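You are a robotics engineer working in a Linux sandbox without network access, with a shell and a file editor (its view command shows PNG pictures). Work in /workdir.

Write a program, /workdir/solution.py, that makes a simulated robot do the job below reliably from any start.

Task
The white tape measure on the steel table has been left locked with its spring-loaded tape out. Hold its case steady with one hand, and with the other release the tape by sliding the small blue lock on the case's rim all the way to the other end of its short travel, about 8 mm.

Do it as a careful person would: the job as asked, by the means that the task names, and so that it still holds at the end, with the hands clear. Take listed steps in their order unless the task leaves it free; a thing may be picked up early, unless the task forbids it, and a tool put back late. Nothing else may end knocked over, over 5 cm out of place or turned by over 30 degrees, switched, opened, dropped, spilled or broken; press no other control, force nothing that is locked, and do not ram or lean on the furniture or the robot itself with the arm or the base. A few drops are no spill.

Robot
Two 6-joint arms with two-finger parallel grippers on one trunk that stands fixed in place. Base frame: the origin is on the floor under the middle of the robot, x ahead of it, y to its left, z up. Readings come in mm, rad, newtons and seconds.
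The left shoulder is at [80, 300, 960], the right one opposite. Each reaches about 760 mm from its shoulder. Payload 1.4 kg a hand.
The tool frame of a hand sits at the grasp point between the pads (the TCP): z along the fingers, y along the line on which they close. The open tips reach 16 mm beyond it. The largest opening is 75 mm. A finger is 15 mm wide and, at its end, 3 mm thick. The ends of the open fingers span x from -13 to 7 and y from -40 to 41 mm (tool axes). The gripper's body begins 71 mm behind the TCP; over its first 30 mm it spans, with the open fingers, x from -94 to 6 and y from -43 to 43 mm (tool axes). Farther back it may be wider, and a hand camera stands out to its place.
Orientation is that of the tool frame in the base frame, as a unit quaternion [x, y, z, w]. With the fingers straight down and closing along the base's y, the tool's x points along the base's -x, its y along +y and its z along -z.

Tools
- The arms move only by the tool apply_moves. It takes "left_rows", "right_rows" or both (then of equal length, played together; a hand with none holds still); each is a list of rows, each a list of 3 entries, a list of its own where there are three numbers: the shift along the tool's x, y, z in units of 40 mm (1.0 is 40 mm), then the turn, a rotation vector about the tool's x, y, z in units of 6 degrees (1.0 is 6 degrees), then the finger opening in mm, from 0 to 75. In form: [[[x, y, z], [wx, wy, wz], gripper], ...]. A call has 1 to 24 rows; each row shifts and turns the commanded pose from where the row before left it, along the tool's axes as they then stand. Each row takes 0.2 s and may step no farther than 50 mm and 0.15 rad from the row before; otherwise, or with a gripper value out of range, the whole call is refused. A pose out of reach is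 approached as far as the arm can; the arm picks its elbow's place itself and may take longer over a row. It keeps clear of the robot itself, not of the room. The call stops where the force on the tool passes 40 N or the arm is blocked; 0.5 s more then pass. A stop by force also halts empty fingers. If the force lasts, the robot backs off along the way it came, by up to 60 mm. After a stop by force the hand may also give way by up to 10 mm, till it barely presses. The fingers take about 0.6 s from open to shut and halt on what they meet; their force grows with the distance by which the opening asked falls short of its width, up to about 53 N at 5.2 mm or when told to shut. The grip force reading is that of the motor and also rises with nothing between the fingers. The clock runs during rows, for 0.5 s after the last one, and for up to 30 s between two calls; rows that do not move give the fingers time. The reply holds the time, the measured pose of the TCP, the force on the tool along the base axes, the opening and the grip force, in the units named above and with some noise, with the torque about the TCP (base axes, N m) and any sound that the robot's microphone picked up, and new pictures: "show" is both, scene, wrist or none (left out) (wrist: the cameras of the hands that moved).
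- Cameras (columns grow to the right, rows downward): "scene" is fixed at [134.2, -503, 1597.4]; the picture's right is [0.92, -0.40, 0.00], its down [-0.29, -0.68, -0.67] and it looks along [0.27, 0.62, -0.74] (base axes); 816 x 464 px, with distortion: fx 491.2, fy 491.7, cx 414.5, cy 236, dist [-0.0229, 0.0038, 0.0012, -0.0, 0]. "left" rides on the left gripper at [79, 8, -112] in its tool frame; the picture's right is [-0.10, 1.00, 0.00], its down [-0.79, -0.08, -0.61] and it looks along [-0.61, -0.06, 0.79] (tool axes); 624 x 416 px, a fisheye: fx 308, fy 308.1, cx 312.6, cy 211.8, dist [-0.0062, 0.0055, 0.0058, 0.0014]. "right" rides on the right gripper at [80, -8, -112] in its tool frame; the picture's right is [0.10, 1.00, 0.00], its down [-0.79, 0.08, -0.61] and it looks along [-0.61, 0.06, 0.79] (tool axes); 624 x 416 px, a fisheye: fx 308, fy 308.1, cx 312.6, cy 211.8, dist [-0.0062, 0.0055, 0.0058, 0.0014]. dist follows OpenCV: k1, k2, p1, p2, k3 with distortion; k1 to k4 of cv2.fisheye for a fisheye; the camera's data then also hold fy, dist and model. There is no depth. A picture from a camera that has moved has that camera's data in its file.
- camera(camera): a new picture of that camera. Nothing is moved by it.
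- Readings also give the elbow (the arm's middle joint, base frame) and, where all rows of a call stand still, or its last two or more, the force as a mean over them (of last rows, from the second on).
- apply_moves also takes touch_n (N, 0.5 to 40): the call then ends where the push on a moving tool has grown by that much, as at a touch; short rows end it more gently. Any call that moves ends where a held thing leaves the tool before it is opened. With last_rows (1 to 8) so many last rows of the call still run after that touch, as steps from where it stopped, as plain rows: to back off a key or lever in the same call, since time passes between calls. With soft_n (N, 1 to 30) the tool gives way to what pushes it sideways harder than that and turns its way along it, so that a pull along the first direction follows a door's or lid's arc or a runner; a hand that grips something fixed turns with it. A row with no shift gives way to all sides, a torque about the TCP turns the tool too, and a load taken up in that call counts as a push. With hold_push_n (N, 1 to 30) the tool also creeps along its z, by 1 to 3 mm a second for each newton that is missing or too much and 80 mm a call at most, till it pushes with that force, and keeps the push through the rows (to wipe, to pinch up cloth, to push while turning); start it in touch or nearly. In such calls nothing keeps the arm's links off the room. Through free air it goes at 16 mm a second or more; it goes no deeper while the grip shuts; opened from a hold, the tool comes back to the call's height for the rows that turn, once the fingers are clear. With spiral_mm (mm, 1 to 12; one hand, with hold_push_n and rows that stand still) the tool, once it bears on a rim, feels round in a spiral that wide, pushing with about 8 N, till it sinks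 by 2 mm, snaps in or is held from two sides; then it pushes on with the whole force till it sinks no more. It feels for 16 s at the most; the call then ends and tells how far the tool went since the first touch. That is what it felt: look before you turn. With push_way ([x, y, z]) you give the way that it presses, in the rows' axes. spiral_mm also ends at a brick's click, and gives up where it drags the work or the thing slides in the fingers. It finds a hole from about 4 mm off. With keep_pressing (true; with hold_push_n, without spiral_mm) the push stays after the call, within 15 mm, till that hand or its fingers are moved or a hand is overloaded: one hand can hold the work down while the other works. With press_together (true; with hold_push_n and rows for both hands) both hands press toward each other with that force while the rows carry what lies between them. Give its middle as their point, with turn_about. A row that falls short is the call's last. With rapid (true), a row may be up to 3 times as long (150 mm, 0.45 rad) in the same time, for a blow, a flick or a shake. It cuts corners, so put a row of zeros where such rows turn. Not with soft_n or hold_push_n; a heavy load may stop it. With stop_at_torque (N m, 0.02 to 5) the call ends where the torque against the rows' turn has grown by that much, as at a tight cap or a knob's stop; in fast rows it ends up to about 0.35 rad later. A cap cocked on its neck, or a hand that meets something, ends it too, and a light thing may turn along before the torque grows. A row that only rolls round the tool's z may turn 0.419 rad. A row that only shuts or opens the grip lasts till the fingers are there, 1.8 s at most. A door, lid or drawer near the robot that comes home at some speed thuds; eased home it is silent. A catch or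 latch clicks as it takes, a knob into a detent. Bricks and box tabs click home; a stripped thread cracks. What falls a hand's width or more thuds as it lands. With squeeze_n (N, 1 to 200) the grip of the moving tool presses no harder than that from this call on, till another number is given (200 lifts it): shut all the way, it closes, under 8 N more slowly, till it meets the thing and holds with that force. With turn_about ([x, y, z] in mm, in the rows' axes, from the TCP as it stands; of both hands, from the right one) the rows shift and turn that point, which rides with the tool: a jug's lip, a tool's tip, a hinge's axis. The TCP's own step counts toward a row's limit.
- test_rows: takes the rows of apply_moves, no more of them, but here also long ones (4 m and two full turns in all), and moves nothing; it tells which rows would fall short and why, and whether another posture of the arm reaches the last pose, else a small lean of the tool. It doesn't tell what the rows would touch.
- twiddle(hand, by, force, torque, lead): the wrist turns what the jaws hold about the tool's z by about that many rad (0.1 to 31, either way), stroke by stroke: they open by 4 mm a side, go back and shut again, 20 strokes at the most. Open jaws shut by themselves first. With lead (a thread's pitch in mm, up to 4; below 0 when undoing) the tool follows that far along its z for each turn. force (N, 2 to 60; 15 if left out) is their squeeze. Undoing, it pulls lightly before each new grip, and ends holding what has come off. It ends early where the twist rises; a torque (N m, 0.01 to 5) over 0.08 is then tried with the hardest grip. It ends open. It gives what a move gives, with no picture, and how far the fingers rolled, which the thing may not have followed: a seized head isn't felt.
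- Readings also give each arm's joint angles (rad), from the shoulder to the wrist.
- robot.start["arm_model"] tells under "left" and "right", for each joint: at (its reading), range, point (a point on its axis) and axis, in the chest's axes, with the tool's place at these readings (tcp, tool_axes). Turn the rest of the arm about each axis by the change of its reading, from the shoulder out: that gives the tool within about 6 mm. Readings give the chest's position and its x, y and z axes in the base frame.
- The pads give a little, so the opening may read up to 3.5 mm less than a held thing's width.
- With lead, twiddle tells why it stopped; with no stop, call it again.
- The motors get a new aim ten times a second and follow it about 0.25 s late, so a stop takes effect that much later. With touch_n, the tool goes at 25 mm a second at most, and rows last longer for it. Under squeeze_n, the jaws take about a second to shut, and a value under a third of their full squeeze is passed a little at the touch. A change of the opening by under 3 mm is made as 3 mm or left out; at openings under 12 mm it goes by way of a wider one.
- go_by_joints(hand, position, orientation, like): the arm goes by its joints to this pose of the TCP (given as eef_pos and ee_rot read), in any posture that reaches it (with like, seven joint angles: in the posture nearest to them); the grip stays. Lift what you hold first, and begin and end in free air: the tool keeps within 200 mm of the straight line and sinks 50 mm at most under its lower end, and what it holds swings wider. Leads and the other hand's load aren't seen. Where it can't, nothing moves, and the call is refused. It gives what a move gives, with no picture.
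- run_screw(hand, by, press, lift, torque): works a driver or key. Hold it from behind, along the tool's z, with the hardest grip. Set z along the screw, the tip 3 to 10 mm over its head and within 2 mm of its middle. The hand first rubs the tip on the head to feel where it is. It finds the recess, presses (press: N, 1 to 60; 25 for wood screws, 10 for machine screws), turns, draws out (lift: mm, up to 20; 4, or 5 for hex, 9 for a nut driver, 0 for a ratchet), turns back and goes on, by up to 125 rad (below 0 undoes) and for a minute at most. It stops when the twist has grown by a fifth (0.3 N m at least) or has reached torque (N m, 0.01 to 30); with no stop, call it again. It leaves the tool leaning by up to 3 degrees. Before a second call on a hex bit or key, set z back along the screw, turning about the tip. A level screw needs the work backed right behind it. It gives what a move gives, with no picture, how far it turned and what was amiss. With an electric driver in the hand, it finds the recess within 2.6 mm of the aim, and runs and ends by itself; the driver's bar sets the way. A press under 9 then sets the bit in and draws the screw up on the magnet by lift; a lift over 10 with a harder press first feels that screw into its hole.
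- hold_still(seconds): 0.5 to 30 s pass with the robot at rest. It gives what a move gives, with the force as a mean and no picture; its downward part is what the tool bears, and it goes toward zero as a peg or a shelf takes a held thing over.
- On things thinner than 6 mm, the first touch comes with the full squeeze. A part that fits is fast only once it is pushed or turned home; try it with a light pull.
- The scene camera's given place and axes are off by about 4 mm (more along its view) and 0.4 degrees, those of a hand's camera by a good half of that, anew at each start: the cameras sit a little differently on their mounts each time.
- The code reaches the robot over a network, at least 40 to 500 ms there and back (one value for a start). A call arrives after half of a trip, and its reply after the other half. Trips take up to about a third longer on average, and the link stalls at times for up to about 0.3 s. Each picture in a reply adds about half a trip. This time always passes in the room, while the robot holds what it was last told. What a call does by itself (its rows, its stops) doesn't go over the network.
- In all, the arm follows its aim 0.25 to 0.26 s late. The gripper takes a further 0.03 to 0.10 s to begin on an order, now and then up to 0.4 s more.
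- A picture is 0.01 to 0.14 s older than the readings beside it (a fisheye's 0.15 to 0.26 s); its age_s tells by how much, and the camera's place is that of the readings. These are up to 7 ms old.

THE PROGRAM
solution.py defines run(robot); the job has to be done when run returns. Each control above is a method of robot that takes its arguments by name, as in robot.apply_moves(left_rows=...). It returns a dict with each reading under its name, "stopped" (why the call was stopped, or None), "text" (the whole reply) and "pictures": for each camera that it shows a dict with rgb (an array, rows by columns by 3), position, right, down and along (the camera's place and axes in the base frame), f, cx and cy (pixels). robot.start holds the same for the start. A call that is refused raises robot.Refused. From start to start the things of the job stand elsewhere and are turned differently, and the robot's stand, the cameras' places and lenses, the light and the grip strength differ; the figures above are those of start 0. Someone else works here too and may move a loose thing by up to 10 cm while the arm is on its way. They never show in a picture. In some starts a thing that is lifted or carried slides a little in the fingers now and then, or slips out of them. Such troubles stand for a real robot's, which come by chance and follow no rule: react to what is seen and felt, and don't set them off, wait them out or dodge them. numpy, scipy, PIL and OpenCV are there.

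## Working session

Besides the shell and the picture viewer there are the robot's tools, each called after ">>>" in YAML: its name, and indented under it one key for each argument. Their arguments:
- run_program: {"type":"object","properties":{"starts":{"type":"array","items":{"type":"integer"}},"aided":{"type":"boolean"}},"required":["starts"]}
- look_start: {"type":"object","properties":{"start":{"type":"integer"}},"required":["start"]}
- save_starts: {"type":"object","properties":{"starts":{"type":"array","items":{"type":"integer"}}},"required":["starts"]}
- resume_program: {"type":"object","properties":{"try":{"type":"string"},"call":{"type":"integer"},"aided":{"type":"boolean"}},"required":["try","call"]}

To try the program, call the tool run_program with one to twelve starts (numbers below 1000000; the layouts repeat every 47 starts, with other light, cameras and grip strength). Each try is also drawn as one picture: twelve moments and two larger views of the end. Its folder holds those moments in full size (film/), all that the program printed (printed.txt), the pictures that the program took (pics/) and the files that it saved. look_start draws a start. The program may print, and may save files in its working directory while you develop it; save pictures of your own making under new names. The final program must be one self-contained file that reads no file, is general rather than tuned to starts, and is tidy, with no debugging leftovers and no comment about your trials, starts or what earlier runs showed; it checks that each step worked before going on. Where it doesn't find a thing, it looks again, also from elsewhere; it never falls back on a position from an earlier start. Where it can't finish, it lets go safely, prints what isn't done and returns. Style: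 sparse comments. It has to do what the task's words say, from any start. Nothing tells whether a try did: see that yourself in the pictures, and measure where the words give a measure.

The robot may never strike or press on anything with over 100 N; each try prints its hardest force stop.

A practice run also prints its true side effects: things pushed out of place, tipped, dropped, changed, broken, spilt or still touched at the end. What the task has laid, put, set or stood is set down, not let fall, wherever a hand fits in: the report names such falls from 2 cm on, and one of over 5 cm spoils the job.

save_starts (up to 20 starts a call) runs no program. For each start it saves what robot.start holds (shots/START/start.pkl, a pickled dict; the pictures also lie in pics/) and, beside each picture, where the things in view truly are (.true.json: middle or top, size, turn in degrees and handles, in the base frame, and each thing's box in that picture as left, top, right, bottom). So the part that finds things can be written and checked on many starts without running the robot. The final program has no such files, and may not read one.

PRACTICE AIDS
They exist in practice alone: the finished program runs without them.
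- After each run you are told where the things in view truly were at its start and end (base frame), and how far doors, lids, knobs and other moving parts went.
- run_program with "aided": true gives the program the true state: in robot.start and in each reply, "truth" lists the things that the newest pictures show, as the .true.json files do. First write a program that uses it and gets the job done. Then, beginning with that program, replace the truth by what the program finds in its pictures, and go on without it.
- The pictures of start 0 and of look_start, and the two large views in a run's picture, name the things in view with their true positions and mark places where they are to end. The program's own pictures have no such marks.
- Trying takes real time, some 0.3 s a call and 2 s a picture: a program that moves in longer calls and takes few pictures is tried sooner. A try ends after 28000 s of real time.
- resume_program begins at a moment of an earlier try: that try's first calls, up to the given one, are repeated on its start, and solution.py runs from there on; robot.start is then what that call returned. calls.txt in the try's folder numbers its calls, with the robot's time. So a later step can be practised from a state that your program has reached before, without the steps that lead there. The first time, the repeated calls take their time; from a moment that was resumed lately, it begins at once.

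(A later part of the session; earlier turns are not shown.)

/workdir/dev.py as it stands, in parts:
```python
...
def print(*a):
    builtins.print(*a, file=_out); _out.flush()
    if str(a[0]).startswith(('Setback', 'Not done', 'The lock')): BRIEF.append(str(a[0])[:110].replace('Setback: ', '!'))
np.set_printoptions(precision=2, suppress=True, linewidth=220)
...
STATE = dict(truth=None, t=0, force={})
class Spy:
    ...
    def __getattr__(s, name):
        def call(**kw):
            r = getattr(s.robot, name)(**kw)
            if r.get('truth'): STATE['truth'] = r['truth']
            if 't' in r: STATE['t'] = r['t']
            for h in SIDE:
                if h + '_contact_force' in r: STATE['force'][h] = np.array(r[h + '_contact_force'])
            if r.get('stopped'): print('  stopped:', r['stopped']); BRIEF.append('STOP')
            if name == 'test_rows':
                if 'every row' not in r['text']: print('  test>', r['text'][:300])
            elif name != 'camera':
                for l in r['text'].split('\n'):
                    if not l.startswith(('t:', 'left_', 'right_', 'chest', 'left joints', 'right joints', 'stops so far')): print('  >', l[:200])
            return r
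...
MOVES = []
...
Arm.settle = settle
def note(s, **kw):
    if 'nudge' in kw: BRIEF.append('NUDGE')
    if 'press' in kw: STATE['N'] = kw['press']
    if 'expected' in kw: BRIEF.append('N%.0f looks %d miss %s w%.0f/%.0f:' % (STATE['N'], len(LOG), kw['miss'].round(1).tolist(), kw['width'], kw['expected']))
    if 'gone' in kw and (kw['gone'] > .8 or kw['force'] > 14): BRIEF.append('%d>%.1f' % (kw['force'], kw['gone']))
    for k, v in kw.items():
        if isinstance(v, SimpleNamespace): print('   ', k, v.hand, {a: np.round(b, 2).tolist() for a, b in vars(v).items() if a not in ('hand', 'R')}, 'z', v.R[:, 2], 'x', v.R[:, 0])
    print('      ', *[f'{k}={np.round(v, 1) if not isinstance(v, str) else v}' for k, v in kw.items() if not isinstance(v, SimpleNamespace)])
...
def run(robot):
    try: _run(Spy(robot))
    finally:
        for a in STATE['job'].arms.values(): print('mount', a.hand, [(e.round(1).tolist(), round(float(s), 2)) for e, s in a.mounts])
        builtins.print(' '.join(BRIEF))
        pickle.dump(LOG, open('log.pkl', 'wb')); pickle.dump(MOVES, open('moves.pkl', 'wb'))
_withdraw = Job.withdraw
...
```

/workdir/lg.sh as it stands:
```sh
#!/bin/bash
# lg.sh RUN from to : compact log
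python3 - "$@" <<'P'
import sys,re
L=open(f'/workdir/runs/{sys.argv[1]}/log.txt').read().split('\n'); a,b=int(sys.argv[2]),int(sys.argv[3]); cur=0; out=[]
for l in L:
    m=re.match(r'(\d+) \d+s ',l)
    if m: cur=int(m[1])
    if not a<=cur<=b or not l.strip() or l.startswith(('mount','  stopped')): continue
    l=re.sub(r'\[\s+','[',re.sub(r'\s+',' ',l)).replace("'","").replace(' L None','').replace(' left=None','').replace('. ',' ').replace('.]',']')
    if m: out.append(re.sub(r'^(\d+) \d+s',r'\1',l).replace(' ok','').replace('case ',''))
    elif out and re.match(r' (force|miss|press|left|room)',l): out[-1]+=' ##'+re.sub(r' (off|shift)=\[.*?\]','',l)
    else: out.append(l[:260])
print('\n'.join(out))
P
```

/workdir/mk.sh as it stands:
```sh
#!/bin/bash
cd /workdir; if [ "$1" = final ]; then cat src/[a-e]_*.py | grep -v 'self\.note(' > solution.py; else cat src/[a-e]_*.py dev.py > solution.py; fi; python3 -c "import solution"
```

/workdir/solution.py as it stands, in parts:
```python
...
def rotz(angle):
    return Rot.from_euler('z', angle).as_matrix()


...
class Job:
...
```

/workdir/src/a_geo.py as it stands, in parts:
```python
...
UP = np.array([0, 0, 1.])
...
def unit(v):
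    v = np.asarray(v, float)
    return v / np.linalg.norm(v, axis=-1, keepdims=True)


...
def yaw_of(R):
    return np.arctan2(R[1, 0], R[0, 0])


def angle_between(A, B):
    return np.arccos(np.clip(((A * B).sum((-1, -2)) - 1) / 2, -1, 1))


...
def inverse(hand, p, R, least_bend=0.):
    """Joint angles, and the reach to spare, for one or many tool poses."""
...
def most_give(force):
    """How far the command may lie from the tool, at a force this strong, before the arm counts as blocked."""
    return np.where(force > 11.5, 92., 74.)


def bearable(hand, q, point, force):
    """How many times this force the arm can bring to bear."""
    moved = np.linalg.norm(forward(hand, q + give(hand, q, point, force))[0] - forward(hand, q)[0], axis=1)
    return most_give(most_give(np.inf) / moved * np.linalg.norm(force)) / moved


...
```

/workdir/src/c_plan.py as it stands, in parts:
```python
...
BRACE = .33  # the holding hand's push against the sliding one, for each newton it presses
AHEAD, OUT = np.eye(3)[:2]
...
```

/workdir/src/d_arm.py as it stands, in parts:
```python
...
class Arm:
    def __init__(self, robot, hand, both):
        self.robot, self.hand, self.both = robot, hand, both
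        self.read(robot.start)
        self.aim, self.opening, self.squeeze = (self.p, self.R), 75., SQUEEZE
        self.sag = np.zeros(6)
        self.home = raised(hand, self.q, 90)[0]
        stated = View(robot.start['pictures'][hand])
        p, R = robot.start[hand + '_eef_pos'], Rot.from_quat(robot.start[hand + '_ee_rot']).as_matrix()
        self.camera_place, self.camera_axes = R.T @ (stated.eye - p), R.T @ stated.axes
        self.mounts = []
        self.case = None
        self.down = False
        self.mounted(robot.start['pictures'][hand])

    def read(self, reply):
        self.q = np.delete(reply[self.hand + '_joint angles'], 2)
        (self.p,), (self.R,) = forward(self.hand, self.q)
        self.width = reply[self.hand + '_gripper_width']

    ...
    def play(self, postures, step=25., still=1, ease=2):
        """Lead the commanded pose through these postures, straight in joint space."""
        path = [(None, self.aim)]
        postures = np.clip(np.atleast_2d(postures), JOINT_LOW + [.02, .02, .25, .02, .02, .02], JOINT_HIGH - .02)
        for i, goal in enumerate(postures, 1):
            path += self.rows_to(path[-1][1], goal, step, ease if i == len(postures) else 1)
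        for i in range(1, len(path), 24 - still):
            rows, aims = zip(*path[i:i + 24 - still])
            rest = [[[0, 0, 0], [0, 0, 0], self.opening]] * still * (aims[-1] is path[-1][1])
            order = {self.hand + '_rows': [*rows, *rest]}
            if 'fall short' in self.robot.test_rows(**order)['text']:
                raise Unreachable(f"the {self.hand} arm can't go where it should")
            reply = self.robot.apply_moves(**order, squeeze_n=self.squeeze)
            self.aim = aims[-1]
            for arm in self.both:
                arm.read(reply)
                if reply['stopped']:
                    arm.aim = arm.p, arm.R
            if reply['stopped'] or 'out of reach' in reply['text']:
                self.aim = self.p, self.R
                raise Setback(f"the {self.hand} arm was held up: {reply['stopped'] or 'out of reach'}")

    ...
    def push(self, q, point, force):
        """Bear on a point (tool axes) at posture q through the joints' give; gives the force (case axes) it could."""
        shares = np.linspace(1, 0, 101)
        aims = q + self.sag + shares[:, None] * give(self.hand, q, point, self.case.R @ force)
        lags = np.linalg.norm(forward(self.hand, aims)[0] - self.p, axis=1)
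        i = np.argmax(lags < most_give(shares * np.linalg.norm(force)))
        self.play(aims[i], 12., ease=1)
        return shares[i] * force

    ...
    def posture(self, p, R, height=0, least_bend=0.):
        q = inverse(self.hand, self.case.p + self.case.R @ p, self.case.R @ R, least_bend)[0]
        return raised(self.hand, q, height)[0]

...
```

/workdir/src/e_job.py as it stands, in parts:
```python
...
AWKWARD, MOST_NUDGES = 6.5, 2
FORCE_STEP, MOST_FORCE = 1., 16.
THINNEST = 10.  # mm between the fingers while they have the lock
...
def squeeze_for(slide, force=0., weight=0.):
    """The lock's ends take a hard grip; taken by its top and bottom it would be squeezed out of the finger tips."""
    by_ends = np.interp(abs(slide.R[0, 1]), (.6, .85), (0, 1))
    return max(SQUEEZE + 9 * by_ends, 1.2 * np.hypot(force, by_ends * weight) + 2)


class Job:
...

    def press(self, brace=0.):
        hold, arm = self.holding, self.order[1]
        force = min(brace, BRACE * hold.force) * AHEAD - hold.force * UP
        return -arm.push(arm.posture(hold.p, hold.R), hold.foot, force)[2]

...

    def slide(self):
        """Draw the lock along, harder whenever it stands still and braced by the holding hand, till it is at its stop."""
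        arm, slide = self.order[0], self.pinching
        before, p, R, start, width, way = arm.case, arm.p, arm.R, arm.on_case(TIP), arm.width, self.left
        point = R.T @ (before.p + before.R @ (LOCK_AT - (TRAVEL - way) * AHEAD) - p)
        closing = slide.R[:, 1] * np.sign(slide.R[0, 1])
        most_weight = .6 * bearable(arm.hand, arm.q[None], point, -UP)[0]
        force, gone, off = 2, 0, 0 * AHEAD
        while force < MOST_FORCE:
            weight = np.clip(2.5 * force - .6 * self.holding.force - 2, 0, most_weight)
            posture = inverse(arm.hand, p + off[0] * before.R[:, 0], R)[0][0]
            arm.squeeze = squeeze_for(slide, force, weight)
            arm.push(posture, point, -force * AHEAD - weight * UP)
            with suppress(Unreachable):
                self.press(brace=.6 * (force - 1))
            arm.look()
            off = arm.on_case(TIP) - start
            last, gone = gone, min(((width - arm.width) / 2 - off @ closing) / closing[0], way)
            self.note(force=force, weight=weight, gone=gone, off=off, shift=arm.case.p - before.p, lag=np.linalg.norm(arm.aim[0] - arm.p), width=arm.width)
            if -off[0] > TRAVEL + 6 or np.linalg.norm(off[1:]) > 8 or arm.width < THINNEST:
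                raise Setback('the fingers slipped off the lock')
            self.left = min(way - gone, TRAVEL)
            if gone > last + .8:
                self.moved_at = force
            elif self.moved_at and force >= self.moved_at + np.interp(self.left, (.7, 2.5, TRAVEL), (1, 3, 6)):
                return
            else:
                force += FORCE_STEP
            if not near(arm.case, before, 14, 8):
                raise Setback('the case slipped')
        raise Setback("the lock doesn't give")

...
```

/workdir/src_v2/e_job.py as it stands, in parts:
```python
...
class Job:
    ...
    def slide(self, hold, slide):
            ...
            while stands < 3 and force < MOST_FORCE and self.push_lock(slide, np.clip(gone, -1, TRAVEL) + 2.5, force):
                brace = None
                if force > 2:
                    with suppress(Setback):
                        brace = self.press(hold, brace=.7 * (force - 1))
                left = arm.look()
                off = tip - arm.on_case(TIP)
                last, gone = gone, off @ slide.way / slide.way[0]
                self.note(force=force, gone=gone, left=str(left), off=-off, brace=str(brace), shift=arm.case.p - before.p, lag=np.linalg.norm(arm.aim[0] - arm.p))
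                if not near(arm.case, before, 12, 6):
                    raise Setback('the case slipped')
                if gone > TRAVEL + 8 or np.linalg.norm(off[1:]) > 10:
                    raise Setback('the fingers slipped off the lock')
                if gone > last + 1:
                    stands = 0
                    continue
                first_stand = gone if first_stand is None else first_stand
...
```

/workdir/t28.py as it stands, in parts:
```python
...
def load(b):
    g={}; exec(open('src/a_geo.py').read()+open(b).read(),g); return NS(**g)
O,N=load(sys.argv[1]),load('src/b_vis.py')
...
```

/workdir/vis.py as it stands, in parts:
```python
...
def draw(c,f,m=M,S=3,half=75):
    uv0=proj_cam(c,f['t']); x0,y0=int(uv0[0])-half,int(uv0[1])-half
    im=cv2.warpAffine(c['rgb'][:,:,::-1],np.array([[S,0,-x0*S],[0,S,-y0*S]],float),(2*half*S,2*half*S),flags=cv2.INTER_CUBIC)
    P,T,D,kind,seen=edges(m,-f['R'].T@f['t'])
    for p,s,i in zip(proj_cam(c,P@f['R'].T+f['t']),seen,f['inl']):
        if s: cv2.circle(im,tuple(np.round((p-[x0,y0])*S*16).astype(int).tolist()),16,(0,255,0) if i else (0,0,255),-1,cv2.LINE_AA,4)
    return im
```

```bash
cd /workdir && python3 - <<'E'
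def sub(f, a, b):
    s=open(f).read(); assert s.count(a)==1, (f,a); open(f,'w').write(s.replace(a,b))
A,D,J='src/a_geo.py','src/d_arm.py','src/e_job.py'
sub(A,"moved * np.linalg.norm(force)) / moved","moved * np.linalg.norm(force, axis=-1)) / moved")
sub(D,"""        self.sag = np.zeros(6)
        self.home""","""        self.sag, self.caution = np.zeros(6), 0.
        self.home""")
sub(D,"""            if reply['stopped'] or 'out of reach' in reply['text']:
""","""            if 'blocked' in (reply['stopped'] or ''):
                self.caution += 7
            if reply['stopped'] or 'out of reach' in reply['text']:
""")
sub(D,"""        i = np.argmax(lags < most_give(shares * np.linalg.norm(force)))
""","""        i = np.argmax((lags < most_give(shares * np.linalg.norm(force)) - self.caution) | (shares == 0))
""")
sub(J,"FORCE_STEP, MOST_FORCE = 1., 16.","FORCE_STEP, MOST_FORCE = 1., 18.")
sub(J,"""    def press(self, brace=0.):
        hold, arm = self.holding, self.order[1]
        force = min(brace, BRACE * hold.force) * AHEAD - hold.force * UP
""","""    def press(self, brace=0., toward=AHEAD):
        hold, arm = self.holding, self.order[1]
        force = min(brace, BRACE * hold.force) * unit(toward) - hold.force * UP
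""")
sub(J,"""    def slide(self):
""",'''    def draw(self, posture, point, force, turned):
        """Draw at the lock, braced by the holding hand.

        The sliding hand adds what weight it can to that hand's, and draws more toward it as the case begins to turn.
        """
        arm, hold = self.order[0], self.holding
        pull = -force * AHEAD - np.clip(np.degrees(turned) - 1, 0, force / 2) * (hold.point[0] < 0) * OUT
        weights = np.linspace(max(2.5 * force - .6 * hold.force - 2, 0), 0, 40)
        room = bearable(arm.hand, posture[None], point, (pull - weights[:, None] * UP) @ arm.case.R.T)
        weight = weights[np.argmax((room > 1.25) & (weights < MOST_WEIGHT) | (weights == 0))]
        arm.squeeze = squeeze_for(self.pinching, force, weight)
        arm.push(posture, point, pull - weight * UP)
        self.note(weight=weight, inward=-pull[1])
        with suppress(Unreachable):
            self.press(.6 * (force - 1), -pull)

    def slide(self):
''')
sub(J,"""        most_weight = .6 * bearable(arm.hand, arm.q[None], point, -UP)[0]
""","")
sub(J,"""            weight = np.clip(2.5 * force - .6 * self.holding.force - 2, 0, most_weight)
""","")
sub(J,"""            arm.squeeze = squeeze_for(slide, force, weight)
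            arm.push(posture, point, -force * AHEAD - weight * UP)
            with suppress(Unreachable):
                self.press(brace=.6 * (force - 1))
""","""            self.draw(posture, point, force, yaw_of(before.R.T @ arm.case.R))
""")
sub(J,"force=force, weight=weight, gone","force=force, gone")
sub(J,"(1, 3, 6))","(1, 4, 7))")
sub(J,"MOST_FORCE = 1., 18.","MOST_FORCE, MOST_WEIGHT = 1., 18., 7.  # N")
sub(J,"Draw the lock along, harder whenever it stands still and braced by the holding hand, till","Draw the lock along, harder whenever it stands still, till")
s=open('dev.py').read()
s=s.replace("def note(s, **kw):\n","""PUSHES = []
_push = Arm.push
def push(s, q, point, force):
    p0, R0, q0 = s.p, s.R, s.q; STATE['aim'] = None; ok = False
    try:
        f = _push(s, q, point, force); ok = True
        return f
    finally:
        a = STATE['aim']; c = inverse(s.hand, *a)[0][0]
        PUSHES.append(dict(ok=ok, hand=s.hand, force=force, lag0=np.linalg.norm(a[0] - p0), lag=np.linalg.norm(a[0] - s.p), rot0=angle_between(a[1], R0), dq=c - q0, F=STATE['force'][s.hand], blocked=STATE['blocked']))
Arm.push = push
_rows_to = Arm.rows_to
def rows_to(s, *a):
    for r in _rows_to(s, *a):
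        STATE['aim'] = r[1]; yield r
Arm.rows_to = rows_to
def note(s, **kw):
    if 'inward' in kw: STATE['draw'] = kw; return
    if 'gone' in kw: kw = {**kw, **STATE['draw']}
""")
s=s.replace("            if r.get('stopped'): print","            STATE['blocked'] = 'blocked' in (r.get('stopped') or '')\n            if r.get('stopped'): print")
s=s.replace("pickle.dump(MOVES, open('moves.pkl', 'wb'))","pickle.dump(MOVES, open('moves.pkl', 'wb')); pickle.dump(PUSHES, open('pushes.pkl', 'wb'))")
s=s.replace("str(a[0])[:110]","str(a[0])[:48]").replace("BRIEF.append('STOP')","BRIEF.append('STOP(%s)' % r['stopped'].split(': ')[1][:16])")
open('dev.py','w').write(s)
E
./mk.sh; sed -n '/def draw/,/def withdraw/p' src/e_job.py | head -50
```

```text
    def draw(self, posture, point, force, turned):
        """Draw at the lock, braced by the holding hand.

        The sliding hand adds what weight it can to that hand's, and draws more toward it as the case begins to turn.
        """
        arm, hold = self.order[0], self.holding
        pull = -force * AHEAD - np.clip(np.degrees(turned) - 1, 0, force / 2) * (hold.point[0] < 0) * OUT
        weights = np.linspace(max(2.5 * force - .6 * hold.force - 2, 0), 0, 40)
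        room = bearable(arm.hand, posture[None], point, (pull - weights[:, None] * UP) @ arm.case.R.T)
        weight = weights[np.argmax((room > 1.25) & (weights < MOST_WEIGHT) | (weights == 0))]
        arm.squeeze = squeeze_for(self.pinching, force, weight)
        arm.push(posture, point, pull - weight * UP)
        self.note(weight=weight, inward=-pull[1])
        with suppress(Unreachable):
            self.press(.6 * (force - 1), -pull)

    def slide(self):
        """Draw the lock along, harder whenever it stands still, till it is at its stop."""
        arm, slide = self.order[0], self.pinching
        before, p, R, start, width, way = arm.case, arm.p, arm.R, arm.on_case(TIP), arm.width, self.left
        point = R.T @ (before.p + before.R @ (LOCK_AT - (TRAVEL - way) * AHEAD) - p)
        closing = slide.R[:, 1] * np.sign(slide.R[0, 1])
        force, gone, off = 2, 0, 0 * AHEAD
        while force < MOST_FORCE:
            posture = inverse(arm.hand, p + off[0] * before.R[:, 0], R)[0][0]
            self.draw(posture, point, force, yaw_of(before.R.T @ arm.case.R))
            arm.look()
            off = arm.on_case(TIP) - start
            last, gone = gone, min(((width - arm.width) / 2 - off @ closing) / closing[0], way)
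            self.note(force=force, gone=gone, off=off, shift=arm.case.p - before.p, lag=np.linalg.norm(arm.aim[0] - arm.p), width=arm.width)
            if -off[0] > TRAVEL + 6 or np.linalg.norm(off[1:]) > 8 or arm.width < THINNEST:
                raise Setback('the fingers slipped off the lock')
            self.left = min(way - gone, TRAVEL)
            if gone > last + .8:
                self.moved_at = force
            elif self.moved_at and force >= self.moved_at + np.interp(self.left, (.7, 2.5, TRAVEL), (1, 4, 7)):
                return
            else:
                force += FORCE_STEP
            if not near(arm.case, before, 14, 8):
                raise Setback('the case slipped')
        raise Setback("the lock doesn't give")

    def withdraw(self):
```

>>> run_program:
  starts: [82,129,93,140,88,95]
  aided: true

```text
start 82: the program ran to its end; ended at 312 s after 254 calls; force stops 0; side effects: none; picture: runs/029_start82/film.png
truly, at the start (base frame, mm): second tape measure middle [611.0, -29.0, 885.0], turned -51.0 degrees; second tape lock slider middle [652.0, -13.0, 885.0], slid to 8.0 (shut 0.0, open 8.0); second tape hook middle [656.0, -138.0, 885.0], slid to 90.5 (shut 0.0, open 275.0); second fourth tape length middle [615.0, -86.0, 885.0], slid to 35.5 (shut 0.0, open 220.0)
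truly, at the end (base frame, mm): second tape measure middle [587.0, -7.0, 885.0], turned -44.0 degrees; second tape lock slider middle [620.0, 19.0, 885.0], slid to 0.0 (shut 0.0, open 8.0); second tape hook middle [579.0, -47.0, 885.0], slid to -0.0 (shut 0.0, open 275.0)
truly, parts that move: second tape lock slider slides from 0 (shut) to 8 (open) mm: 8 at the start, -0 to 8 on the way, 0 at the end; second tape hook slides from 0 (shut) to 275 (open) mm: 90.5 at the start, -0 to 90.5 on the way, -0 at the end; second fourth tape length slides from 0 (shut) to 220 (open) mm: 35.5 at the start, -0 to 35.5 on the way, -0 at the end
NUDGE N12 looks 32 miss [1.0, -0.1, -1.9] w29/28: 8>1.6 8>1.7 9>3.2 9>3.6 10>5.4 10>7.0 10>8.0 10>8.0 11>8.0 L=0.25 The lock is at the other end and the tape is rel

start 129: the program ran to its end; ended at 328 s after 242 calls; force stops 0; side effects: none; picture: runs/029_start129/film.png
truly, at the start (base frame, mm): second tape measure middle [611.0, -29.0, 885.0], turned -51.0 degrees; second tape lock slider middle [652.0, -13.0, 885.0], slid to 8.0 (shut 0.0, open 8.0); second tape hook middle [656.0, -138.0, 885.0], slid to 90.5 (shut 0.0, open 275.0); second fourth tape length middle [615.0, -86.0, 885.0], slid to 35.5 (shut 0.0, open 220.0)
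truly, at the end (base frame, mm): second tape measure middle [586.0, -6.0, 885.0], turned -45.0 degrees; second tape lock slider middle [620.0, 20.0, 885.0], slid to 0.0 (shut 0.0, open 8.0); second tape hook middle [578.0, -46.0, 885.0], slid to -0.0 (shut 0.0, open 275.0)
truly, parts that move: second tape lock slider slides from 0 (shut) to 8 (open) mm: 8 at the start, 0 to 8 on the way, 0 at the end; second tape hook slides from 0 (shut) to 275 (open) mm: 90.5 at the start, -0 to 90.5 on the way, -0 at the end; second fourth tape length slides from 0 (shut) to 220 (open) mm: 35.5 at the start, -0 to 35.5 on the way, -0 at the end
NUDGE N12 looks 34 miss [-1.6, 0.1, -1.9] w29/28: 4>1.0 5>2.0 5>2.4 6>4.1 6>4.4 7>6.1 7>8.0 7>8.0 8>8.0 L=0.0 The lock is at the other end and the tape is rel

start 93: the program ran to its end; ended at 189 s after 167 calls; force stops 0; side effects: none; picture: runs/029_start93/film.png
truly, at the start (base frame, mm): second tape measure middle [651.0, -93.0, 885.0], turned 97.0 degrees; second tape lock slider middle [608.0, -84.0, 885.0], slid to 8.0 (shut 0.0, open 8.0); second fourth tape length middle [677.0, -43.0, 885.0], slid to 35.5 (shut 0.0, open 220.0); second tape hook middle [671.0, 23.0, 885.0], slid to 90.5 (shut 0.0, open 275.0)
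truly, at the end (base frame, mm): second tape measure middle [649.0, -94.0, 885.0], turned 102.0 degrees; second tape lock slider middle [607.0, -97.0, 885.0], slid to 0.0 (shut 0.0, open 8.0); second tape hook middle [678.0, -66.0, 885.0], slid to -0.0 (shut 0.0, open 275.0)
truly, parts that move: second tape lock slider slides from 0 (shut) to 8 (open) mm: 8 at the start, -0 to 8 on the way, 0 at the end; second fourth tape length slides from 0 (shut) to 220 (open) mm: 35.5 at the start, -0 to 35.5 on the way, -0 at the end; second tape hook slides from 0 (shut) to 275 (open) mm: 90.5 at the start, -0 to 90.5 on the way, -0 at the end
N9 looks 17 miss [1.4, 0.1, -2.1] w20/23: 7>1.7 7>2.5 8>4.3 8>6.2 8>7.9 8>7.9 9>7.7 L=-0.25 The lock is at the other end and the tape is rel

start 140: the program ran to its end; ended at 215 s after 147 calls; force stops 0; side effects: none; picture: runs/029_start140/film.png
truly, at the start (base frame, mm): second tape measure middle [651.0, -93.0, 885.0], turned 97.0 degrees; second tape lock slider middle [608.0, -84.0, 885.0], slid to 8.0 (shut 0.0, open 8.0); second fourth tape length middle [677.0, -43.0, 885.0], slid to 35.5 (shut 0.0, open 220.0); second tape hook middle [671.0, 23.0, 885.0], slid to 90.5 (shut 0.0, open 275.0)
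truly, at the end (base frame, mm): second tape measure middle [646.0, -92.0, 885.0], turned 105.0 degrees; second tape lock slider middle [604.0, -97.0, 885.0], slid to 0.0 (shut 0.0, open 8.0); second tape hook middle [673.0, -61.0, 885.0], slid to -0.0 (shut 0.0, open 275.0)
truly, parts that move: second tape lock slider slides from 0 (shut) to 8 (open) mm: 8 at the start, -0 to 8 on the way, 0 at the end; second fourth tape length slides from 0 (shut) to 220 (open) mm: 35.5 at the start, -0 to 35.5 on the way, -0 at the end; second tape hook slides from 0 (shut) to 275 (open) mm: 90.5 at the start, -0 to 90.5 on the way, -0 at the end
N9 looks 17 miss [0.9, 0.7, -2.4] w20/23: 5>1.2 6>1.8 7>2.5 8>5.6 8>7.0 !the case slipped. L=0.25 The lock is at the other end and the tape is rel

start 88: the program ran to its end; ended at 180 s after 164 calls; force stops 0; side effects: none; picture: runs/029_start88/film.png
truly, at the start (base frame, mm): second tape measure middle [637.0, 78.0, 885.0], turned -113.0 degrees; second tape lock slider middle [670.0, 49.0, 885.0], slid to 8.0 (shut 0.0, open 8.0); second fourth tape length middle [589.0, 48.0, 885.0], slid to 35.5 (shut 0.0, open 220.0); second tape hook middle [562.0, -13.0, 885.0], slid to 90.5 (shut 0.0, open 275.0)
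truly, at the end (base frame, mm): second tape measure middle [638.0, 79.0, 885.0], turned -112.0 degrees; second tape lock slider middle [674.0, 58.0, 885.0], slid to 0.0 (shut 0.0, open 8.0); second tape hook middle [597.0, 71.0, 885.0], slid to -0.0 (shut 0.0, open 275.0)
truly, parts that move: second tape lock slider slides from 0 (shut) to 8 (open) mm: 8 at the start, -0 to 8 on the way, 0 at the end; second fourth tape length slides from 0 (shut) to 220 (open) mm: 35.5 at the start, -0 to 35.5 on the way, -0 at the end; second tape hook slides from 0 (shut) to 275 (open) mm: 90.5 at the start, -0 to 90.5 on the way, -0 at the end; second third tape length slides from 0 (shut) to 165 (open) mm: -0 at the start, -0 to -0 on the way, -0 at the end; second first tape length slides from 0 (shut) to 55 (open) mm: -0 at the start, -0 to -0 on the way, -0 at the end
N7 looks 16 miss [1.5, -0.2, -2.0] w21/25: 7>0.9 8>1.4 9>3.5 9>5.8 9>8.0 9>8.0 10>8.0 L=0.0 The lock is at the other end and the tape is rel

start 95: the program ran to its end; ended at 179 s after 154 calls; force stops 0; side effects: none; picture: runs/029_start95/film.png
truly, at the start (base frame, mm): second tape measure middle [561.0, -106.0, 885.0], turned -94.0 degrees; second tape lock slider middle [602.0, -123.0, 885.0], slid to 8.0 (shut 0.0, open 8.0); second tape hook middle [519.0, -216.0, 885.0], slid to 90.5 (shut 0.0, open 275.0); second fourth tape length middle [526.0, -150.0, 885.0], slid to 35.5 (shut 0.0, open 220.0)
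truly, at the end (base frame, mm): second tape measure middle [561.0, -105.0, 885.0], turned -93.0 degrees; second tape hook middle [525.0, -125.0, 885.0], slid to -0.0 (shut 0.0, open 275.0)
truly, parts that move: second tape lock slider slides from 0 (shut) to 8 (open) mm: 8 at the start, 0 to 8 on the way, 0 at the end; second tape hook slides from 0 (shut) to 275 (open) mm: 90.5 at the start, -0 to 90.5 on the way, -0 at the end; second fourth tape length slides from 0 (shut) to 220 (open) mm: 35.5 at the start, -0 to 35.5 on the way, -0 at the end; second third tape length slides from 0 (shut) to 165 (open) mm: -0 at the start, -0 to -0 on the way, -0 at the end; second first tape length slides from 0 (shut) to 55 (open) mm: -0 at the start, -0 to -0 on the way, -0 at the end
N8 looks 16 miss [-0.4, -0.0, -1.7] w23/24: 6>3.2 6>4.7 6>6.4 6>7.8 6>7.8 7>7.8 L=-1.0 The lock is at the other end and the tape is rel
```

View /workdir/runs/029_start129/film.png

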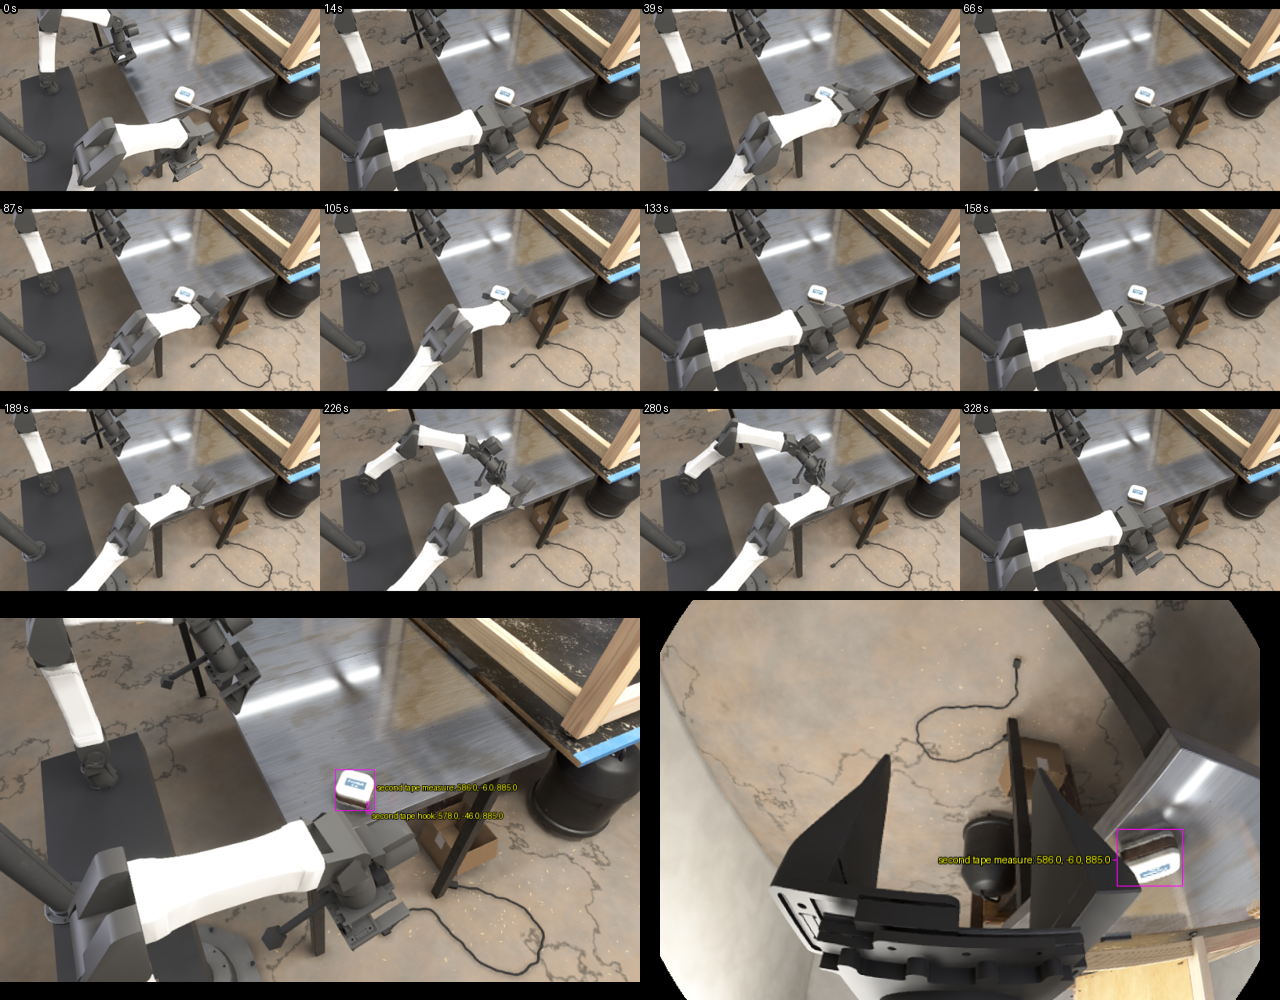

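```bash
cd /workdir && cat > t30.py <<'E'
import pickle,glob,numpy as np
from scipy.spatial.transform import Rotation as Rot
np.set_printoptions(precision=1,suppress=True,linewidth=200)
D=[];S=[]
for f in sorted(glob.glob('runs/02[6-9]*/log.pkl')):
    L=pickle.load(open(f,'rb'))
    for i in range(len(L)-3):
        if all(e['tag']=='first_look' and e['ok'] for e in L[i:i+4]) and L[i]['hand']==L[i+1]['hand']!=L[i+2]['hand']:
            a,b=L[i+1]['fit'],L[i+3]['fit']; D.append((np.linalg.norm((a[0]-b[0])[:2]),abs(a[0]-b[0])[2],np.degrees(Rot.from_matrix(a[1].T@b[1]).magnitude())))
    for e in L:
        if e['ok']: S.append((e['tag'],np.linalg.norm(e['fit'][0]-e['prior'][0]),np.degrees(Rot.from_matrix(e['fit'][1].T@e['prior'][1]).magnitude())))
print(len(D),np.percentile(D,[50,90,100],axis=0))
for t in sorted({s[0] for s in S}): print(t,np.percentile([s[1:] for s in S if s[0]==t],[50,99,100],axis=0).T.tolist().__repr__()[:0],np.percentile([s[1:] for s in S if s[0]==t],[50,99,100],axis=0).T.round(1).tolist())
P=[p for f in glob.glob('runs/029*/pushes.pkl') for p in pickle.load(open(f,'rb'))]
print(max(p['lag0'] for p in P),max(p['rot0'] for p in P),sum(p['blocked'] for p in P))
E
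python3 t30.py
```

```text
49 [[ 8.8 12.   5.2]
 [15.  26.4  7.8]
 [20.9 35.1 10. ]]
first_look  [[6.8, 31.8, 51.0], [1.1, 7.0, 8.6]]
hold  [[1.7, 5.2, 5.6], [0.3, 0.8, 1.0]]
nudge  [[3.8, 7.8, 8.1], [0.7, 3.4, 3.6]]
pinch  [[1.2, 7.0, 9.7], [0.3, 1.4, 1.8]]
see_lock  [[6.5, 17.8, 18.7], [1.7, 9.1, 9.6]]
slide  [[0.9, 3.9, 6.5], [0.2, 2.2, 7.4]]
91.94669052880275 0.26908358897902146 0
```

```bash
cd /workdir && ./mk.sh && cat >> solution.py <<'E'

_survey = Job.survey
def survey(s):
    rng = np.random.default_rng(int(s.robot.start['pictures']['scene']['rgb'].sum()))
    if 'mode' not in STATE:
        STATE['mode'] = rng.integers(3); BRIEF.append('MODE%d' % STATE['mode'])
        if STATE['mode']:
            _survey(s)
            a, t = rng.uniform(0, 6.28), rng.uniform(-.5, .5)
            for arm in s.order: arm.case = SimpleNamespace(p=arm.case.p + 100 * np.array([np.cos(a), np.sin(a), 0]), R=arm.case.R @ rotz(t))
            BRIEF.append('%s' % arm.case.p.round())
            return
    if STATE['mode'] == 0: s.misses = 2
    _survey(s)
    if STATE['mode'] == 0: BRIEF.append('%s %.0f' % (s.order[0].case.p.round(), np.degrees(yaw_of(s.order[0].case.R))))
Job.survey = survey
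E
python3 -c "import solution"
```

```text
(no output)
```

>>> run_program:
  starts: [94,97,98,100,104,105,106,109]
  aided: true

```text
start 94: the program ran to its end; ended at 188 s after 174 calls; force stops 1, the hardest at 40 N; side effects: none; picture: runs/030_start94/film.png
truly, at the start (base frame, mm): second tape measure middle [493.0, 166.0, 885.0], turned 120.0 degrees; second tape lock slider middle [450.0, 157.0, 885.0], slid to 8.0 (shut 0.0, open 8.0); second tape hook middle [467.0, 281.0, 885.0], slid to 90.5 (shut 0.0, open 275.0); second fourth tape length middle [498.0, 222.0, 885.0], slid to 35.5 (shut 0.0, open 220.0)
truly, at the end (base frame, mm): second tape measure middle [493.0, 166.0, 885.0], turned 120.0 degrees; second tape lock slider middle [454.0, 150.0, 885.0], slid to 0.0 (shut 0.0, open 8.0)
truly, parts that move: second tape lock slider slides from 0 (shut) to 8 (open) mm: 8 at the start, -0 to 8 on the way, 0 at the end; second tape hook slides from 0 (shut) to 275 (open) mm: 90.5 at the start, -0 to 90.5 on the way, -0 at the end; second fourth tape length slides from 0 (shut) to 220 (open) mm: 35.5 at the start, -0 to 35.5 on the way, -0 at the end
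MODE0 STOP(the force on the) !the left arm was held up: stopped in ro [495. 181. 886.] 122 N12 looks 16 miss [-2.4, -0.9, 3.1] w25/26: 5>1.4 5>1.6 6>5.6 6>6.4 6>6.6 7>6.7 8>6.9 L=0.25 The lock is at the other end and the tape is rel

start 97: the program ran to its end; ended at 211 s after 193 calls; force stops 0; side effects: none; picture: runs/030_start97/film.png
truly, at the start (base frame, mm): second tape measure middle [508.0, 75.0, 885.0], turned -142.0 degrees; second tape lock slider middle [523.0, 33.0, 885.0], slid to 8.0 (shut 0.0, open 8.0); second first tape length middle [479.0, 94.0, 885.0], slid to -0.0 (shut 0.0, open 55.0); second fourth tape length middle [451.0, 72.0, 885.0], slid to 35.5 (shut 0.0, open 220.0); second tape hook middle [398.0, 32.0, 885.0], slid to 90.5 (shut 0.0, open 275.0)
truly, at the end (base frame, mm): second tape measure middle [508.0, 75.0, 885.0], turned -142.0 degrees; second tape lock slider middle [529.0, 39.0, 885.0], slid to 0.0 (shut 0.0, open 8.0); second tape hook middle [469.0, 88.0, 885.0], slid to -0.0 (shut 0.0, open 275.0)
truly, parts that move: second tape lock slider slides from 0 (shut) to 8 (open) mm: 8 at the start, -0 to 8 on the way, 0 at the end; second first tape length slides from 0 (shut) to 55 (open) mm: -0 at the start, -0 to -0 on the way, -0 at the end; second fourth tape length slides from 0 (shut) to 220 (open) mm: 35.5 at the start, -0 to 35.5 on the way, -0 at the end; second tape hook slides from 0 (shut) to 275 (open) mm: 90.5 at the start, -0 to 90.5 on the way, -0 at the end
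MODE2 [564.  -5. 885.] !the tape measure isn't where it was. N18 looks 20 miss [-1.7, 0.4, -2.6] w28/28: 7>1.4 7>1.9 8>2.9 8>4.3 8>6.6 8>7.9 8>7.8 9>7.8 L=0.0 The lock is at the other end and the tape is rel

start 98: the program ran to its end; ended at 203 s after 154 calls; force stops 0; side effects: none; picture: runs/030_start98/film.png
truly, at the start (base frame, mm): second tape measure middle [547.0, 43.0, 885.0], turned 179.0 degrees; second tape lock slider middle [533.0, 1.0, 885.0], slid to 8.0 (shut 0.0, open 8.0); second tape hook middle [435.0, 79.0, 885.0], slid to 90.5 (shut 0.0, open 275.0); second fourth tape length middle [501.0, 76.0, 885.0], slid to 35.5 (shut 0.0, open 220.0); second first tape length middle [536.0, 76.0, 885.0], slid to -0.0 (shut 0.0, open 55.0)
truly, at the end (base frame, mm): second tape measure middle [547.0, 43.0, 885.0], turned 180.0 degrees; second tape lock slider middle [541.0, 1.0, 885.0], slid to 0.0 (shut 0.0, open 8.0); second tape hook middle [525.0, 78.0, 885.0], slid to -0.0 (shut 0.0, open 275.0)
truly, parts that move: second tape lock slider slides from 0 (shut) to 8 (open) mm: 8 at the start, -0 to 8 on the way, 0 at the end; second tape hook slides from 0 (shut) to 275 (open) mm: 90.5 at the start, -0 to 90.5 on the way, -0 at the end; second fourth tape length slides from 0 (shut) to 220 (open) mm: 35.5 at the start, -0 to 35.5 on the way, -0 at the end; second first tape length slides from 0 (shut) to 55 (open) mm: -0 at the start, -0 to -0 on the way, -0 at the end
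MODE2 [454.  59. 885.] N15 looks 17 miss [-1.2, -1.5, -0.2] w25/26: 5>1.1 6>3.3 6>6.4 6>7.9 6>7.8 7>7.9 L=0.0 The lock is at the other end and the tape is rel

start 100: the program ran to its end; ended at 175 s after 172 calls; force stops 0; side effects: none; picture: runs/030_start100/film.png
truly, at the start (base frame, mm): second tape measure middle [627.0, -58.0, 885.0], turned 6.0 degrees; second tape lock slider middle [637.0, -15.0, 885.0], slid to 8.0 (shut 0.0, open 8.0); second fourth tape length middle [677.0, -85.0, 885.0], slid to 35.5 (shut 0.0, open 220.0); second tape hook middle [743.0, -81.0, 885.0], slid to 90.5 (shut 0.0, open 275.0)
truly, at the end (base frame, mm): second tape measure middle [632.0, -62.0, 885.0], turned 1.0 degrees; second tape lock slider middle [637.0, -20.0, 885.0], slid to 0.2 (shut 0.0, open 8.0); second tape hook middle [655.0, -96.0, 885.0], slid to -0.0 (shut 0.0, open 275.0)
truly, parts that move: second tape lock slider slides from 0 (shut) to 8 (open) mm: 8 at the start, -0 to 8 on the way, 0.2 at the end; second fourth tape length slides from 0 (shut) to 220 (open) mm: 35.5 at the start, -0 to 35.5 on the way, -0 at the end; second tape hook slides from 0 (shut) to 275 (open) mm: 90.5 at the start, -0 to 90.5 on the way, -0 at the end
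MODE0 [600. -52. 885.] 6 N9 looks 20 miss [0.4, -0.6, -0.3] w28/28: 6>2.1 6>2.3 7>2.4 8>5.8 8>8.0 8>8.0 STOP(the held thing l) !the left arm was held up: stopped in ro L=0.0 The lock is at the other end and the tape is rel

start 104: the program ran to its end; ended at 191 s after 178 calls; force stops 0; side effects: none; picture: runs/030_start104/film.png
truly, at the start (base frame, mm): second tape measure middle [610.0, 63.0, 885.0], turned -165.0 degrees; second tape lock slider middle [607.0, 19.0, 885.0], slid to 8.0 (shut 0.0, open 8.0); second tape hook middle [492.0, 68.0, 885.0], slid to 90.5 (shut 0.0, open 275.0); second fourth tape length middle [557.0, 82.0, 885.0], slid to 35.5 (shut 0.0, open 220.0)
truly, at the end (base frame, mm): second tape measure middle [610.0, 63.0, 885.0], turned -165.0 degrees; second tape lock slider middle [615.0, 21.0, 885.0], slid to 0.0 (shut 0.0, open 8.0); second tape hook middle [580.0, 91.0, 885.0], slid to -0.0 (shut 0.0, open 275.0)
truly, parts that move: second tape lock slider slides from 0 (shut) to 8 (open) mm: 8 at the start, -0 to 8 on the way, 0 at the end; second tape hook slides from 0 (shut) to 275 (open) mm: 90.5 at the start, -0 to 90.5 on the way, -0 at the end; second fourth tape length slides from 0 (shut) to 220 (open) mm: 35.5 at the start, -0 to 35.5 on the way, -0 at the end; second first tape length slides from 0 (shut) to 55 (open) mm: -0 at the start, -0 to -0 on the way, -0 at the end
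MODE2 [572. 147. 885.] !the tape measure isn't where it was. N12 looks 20 miss [-0.3, 0.2, -0.4] w29/28: 5>1.7 5>1.8 6>2.5 7>4.6 7>7.5 7>7.9 8>7.8 L=0.25 The lock is at the other end and the tape is rel

start 105: the program ran to its end; ended at 269 s after 199 calls; force stops 0; side effects: none; picture: runs/030_start105/film.png
truly, at the start (base frame, mm): second tape measure middle [523.0, -38.0, 885.0], turned 137.0 degrees; second tape lock slider middle [484.0, -59.0, 885.0], slid to 8.0 (shut 0.0, open 8.0); second tape hook middle [464.0, 64.0, 885.0], slid to 90.5 (shut 0.0, open 275.0); second fourth tape length middle [511.0, 17.0, 885.0], slid to 35.5 (shut 0.0, open 220.0)
truly, at the end (base frame, mm): second tape measure middle [523.0, -38.0, 885.0], turned 137.0 degrees; second tape lock slider middle [490.0, -65.0, 885.0], slid to 0.0 (shut 0.0, open 8.0); second tape hook middle [530.0, 2.0, 885.0], slid to -0.0 (shut 0.0, open 275.0)
truly, parts that move: second tape lock slider slides from 0 (shut) to 8 (open) mm: 8 at the start, -0 to 8 on the way, 0 at the end; second tape hook slides from 0 (shut) to 275 (open) mm: 90.5 at the start, -0 to 90.5 on the way, -0 at the end; second fourth tape length slides from 0 (shut) to 220 (open) mm: 35.5 at the start, -0 to 35.5 on the way, -0 at the end; second first tape length slides from 0 (shut) to 55 (open) mm: -0 at the start, -0 to -0 on the way, -0 at the end
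MODE1 [602.  10. 885.] !the tape measure isn't where it was. N15 looks 20 miss [0.1, 0.3, -1.1] w27/27: 5>1.4 6>2.4 6>3.0 7>4.0 7>4.7 8>7.1 8>8.0 8>7.7 9>7.7 L=0.0 The lock is at the other end and the tape is rel

start 106: the program ran to its end; ended at 219 s after 186 calls; force stops 0; side effects: none; picture: runs/030_start106/film.png
truly, at the start (base frame, mm): second tape measure middle [494.0, 72.0, 885.0], turned 131.0 degrees; second tape lock slider middle [453.0, 55.0, 885.0], slid to 8.0 (shut 0.0, open 8.0); second tape hook middle [446.0, 179.0, 885.0], slid to 90.5 (shut 0.0, open 275.0); second fourth tape length middle [488.0, 128.0, 885.0], slid to 35.5 (shut 0.0, open 220.0)
truly, at the end (base frame, mm): second tape measure middle [494.0, 72.0, 885.0], turned 131.0 degrees; second tape lock slider middle [458.0, 49.0, 885.0], slid to 0.0 (shut 0.0, open 8.0); second tape hook middle [505.0, 112.0, 885.0], slid to -0.0 (shut 0.0, open 275.0)
truly, parts that move: second tape lock slider slides from 0 (shut) to 8 (open) mm: 8 at the start, 0 to 8 on the way, 0 at the end; second tape hook slides from 0 (shut) to 275 (open) mm: 90.5 at the start, -0 to 90.5 on the way, -0 at the end; second fourth tape length slides from 0 (shut) to 220 (open) mm: 35.5 at the start, -0 to 35.5 on the way, -0 at the end
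MODE0 [495.  68. 885.] 133 N15 looks 19 miss [-0.3, -0.3, -0.5] w29/28: 8>0.9 9>1.7 9>3.2 9>5.5 9>8.0 9>8.0 10>8.0 L=0.0 The lock is at the other end and the tape is rel

start 109: the program ran to its end; ended at 198 s after 165 calls; force stops 0; side effects: none; picture: runs/030_start109/film.png
truly, at the start (base frame, mm): second tape measure middle [491.0, -78.0, 885.0], turned 59.0 degrees; second tape lock slider middle [462.0, -44.0, 885.0], slid to 8.0 (shut 0.0, open 8.0); second fourth tape length middle [543.0, -55.0, 885.0], slid to 35.5 (shut 0.0, open 220.0); second tape hook middle [579.0, 0.0, 885.0], slid to 90.5 (shut 0.0, open 275.0)
truly, at the end (base frame, mm): second tape measure middle [491.0, -78.0, 885.0], turned 59.0 degrees; second tape lock slider middle [458.0, -51.0, 885.0], slid to 0.0 (shut 0.0, open 8.0); second tape hook middle [532.0, -77.0, 885.0], slid to -0.0 (shut 0.0, open 275.0)
truly, parts that move: second tape lock slider slides from 0 (shut) to 8 (open) mm: 8 at the start, -0 to 8 on the way, 0 at the end; second fourth tape length slides from 0 (shut) to 220 (open) mm: 35.5 at the start, -0 to 35.5 on the way, -0 at the end; second tape hook slides from 0 (shut) to 275 (open) mm: 90.5 at the start, -0 to 90.5 on the way, -0 at the end
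MODE2 [ 495. -160.  885.] N21 looks 17 miss [-0.1, -0.6, -0.7] w25/26: 8>0.8 8>1.6 9>7.5 9>7.7 10>7.8 L=0.0 The lock is at the other end and the tape is rel
```

```bash
cd /workdir && head -8 runs/030_start94/log.txt | cut -c1-330; head -18 runs/030_start94/calls.txt | tr '\n' ';'; ls runs/030_start94/film runs/030_start94/pics | head -30 | tr '\n' ' '; ./lg.sh 030_start100 28 36 | cut -c1-200
```

```text
  stopped: stopped in row 1 (left hand): the force on the tool passed its limit at 40 N (the readings are from after the stop); the commanded pose is now the measured one
  > stopped in row 1 (left hand): the force on the tool passed its limit at 40 N (the readings are from after the stop); the commanded pose is now the measured one
Setback: the left arm was held up: stopped in row 1 (left hand): the force on the tool passed its limit at 40 N (the readings are from after the stop); the commanded pose is now the measured one.
       cost=4.3
0 57s l first_look ok 172 60 case [495.7 147.8 901.7] 118.2 tilt [-2.9  2.4] tip [ 42.9  83.8 108.4] F [-2. -2.  0.] L 8.25 | [493.0, 166.0] 120.0 lock 8.0
1 61s l first_look ok 186 60 case [494.1 155.2 903.1] 118.4 tilt [-3.5  2.1] tip [-0.7 42.6 67.4] F [-1.  1.  1.] L 8.0 | [493.0, 166.0] 120.0 lock 8.0
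2 70s r first_look ok 183 55 case [493.8 174.4 894.5] 120.8 tilt [-3.3 -1.4] tip [-65.2  38.7 118.8] F [ 1. 11. -2.] L 8.75 | [493.0, 166.0] 120.0 lock 8.0
3 74s r first_look ok 182 59 case [492.5 174.4 895. ] 120.6 tilt [-3.3 -1.4] tip [-22.6   4.5  93.7] F [-0.  5.  0.] L None | [493.0, 166.0] 120.0 lock 8.0
1 0.4 s test_rows;2 3.0 s apply_moves;3 3.2 s test_rows;4 5.8 s apply_moves;5 5.9 s camera;6 6.3 s test_rows;7 8.9 s apply_moves;8 9.0 s test_rows;9 11.7 s apply_moves;10 11.8 s camera;11 12.1 s test_rows;12 15.8 s apply_moves;13 15.9 s camera;14 16.2 s test_rows;15 17.0 s apply_moves;16 17.6 s test_rows;17 22.0 s apply_moves;18 22.1 s test_rows;runs/030_start94/film: 00_0s.png 01_12s.png 02_28s.png 03_41s.png 04_61s.png 05_79s.png 06_98s.png 07_110s.png 08_130s.png 09_144s.png 10_173s.png 11_188s.png  runs/030_start94/pics: 000_left.json 000_left.png 000_right.json 000_right.png 000_scene.json 000_scene.png 006_left.json 006_left.png 012_right.json 012_right.png 015_left.json 015_left.png 024_left.json 024_left.png 030_right.json 28 l slide 82 29 [620.7 -56.9 881.8] 3.9 tilt [3.4 0.6] tip [7.8 45.5 -1.3] F [9 -0 4] L 0.5 | [627.0, -58.0] 7.0 lock 0.1 ## force=8.0 gone=8.0 lag=62.8 width=26.6 weight=2.2 inward=0.0
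29 l slide 78 28 [620.1 -57.3 881.6] 4.0 tilt [3.3 0.5] tip [7.8 45.5 -1.4] F [11 -0 5] L 0.25 | [627.0, -58.0] 7.0 lock -0.0 ## force=8.0 gone=8.0 lag=63.9 width=27.0 weight=2.2 inward=0.0
 > stopped in row 2 (left hand): the held thing left the tool; the commanded pose is now the measured one
Setback: the left arm was held up: stopped in row 2 (left hand): the held thing left the tool; the commanded pose is now the measured one.
30 l see_lock 160 59 [623.9 -61.6 876.9] -1.1 tilt [2.7 0 ] tip [-45.7 125.8 114.3] F [-3 2 -1] L 0.0 | [632.0, -62.0] 1.0 lock 0.2
The lock is at the other end and the tape is released.
```

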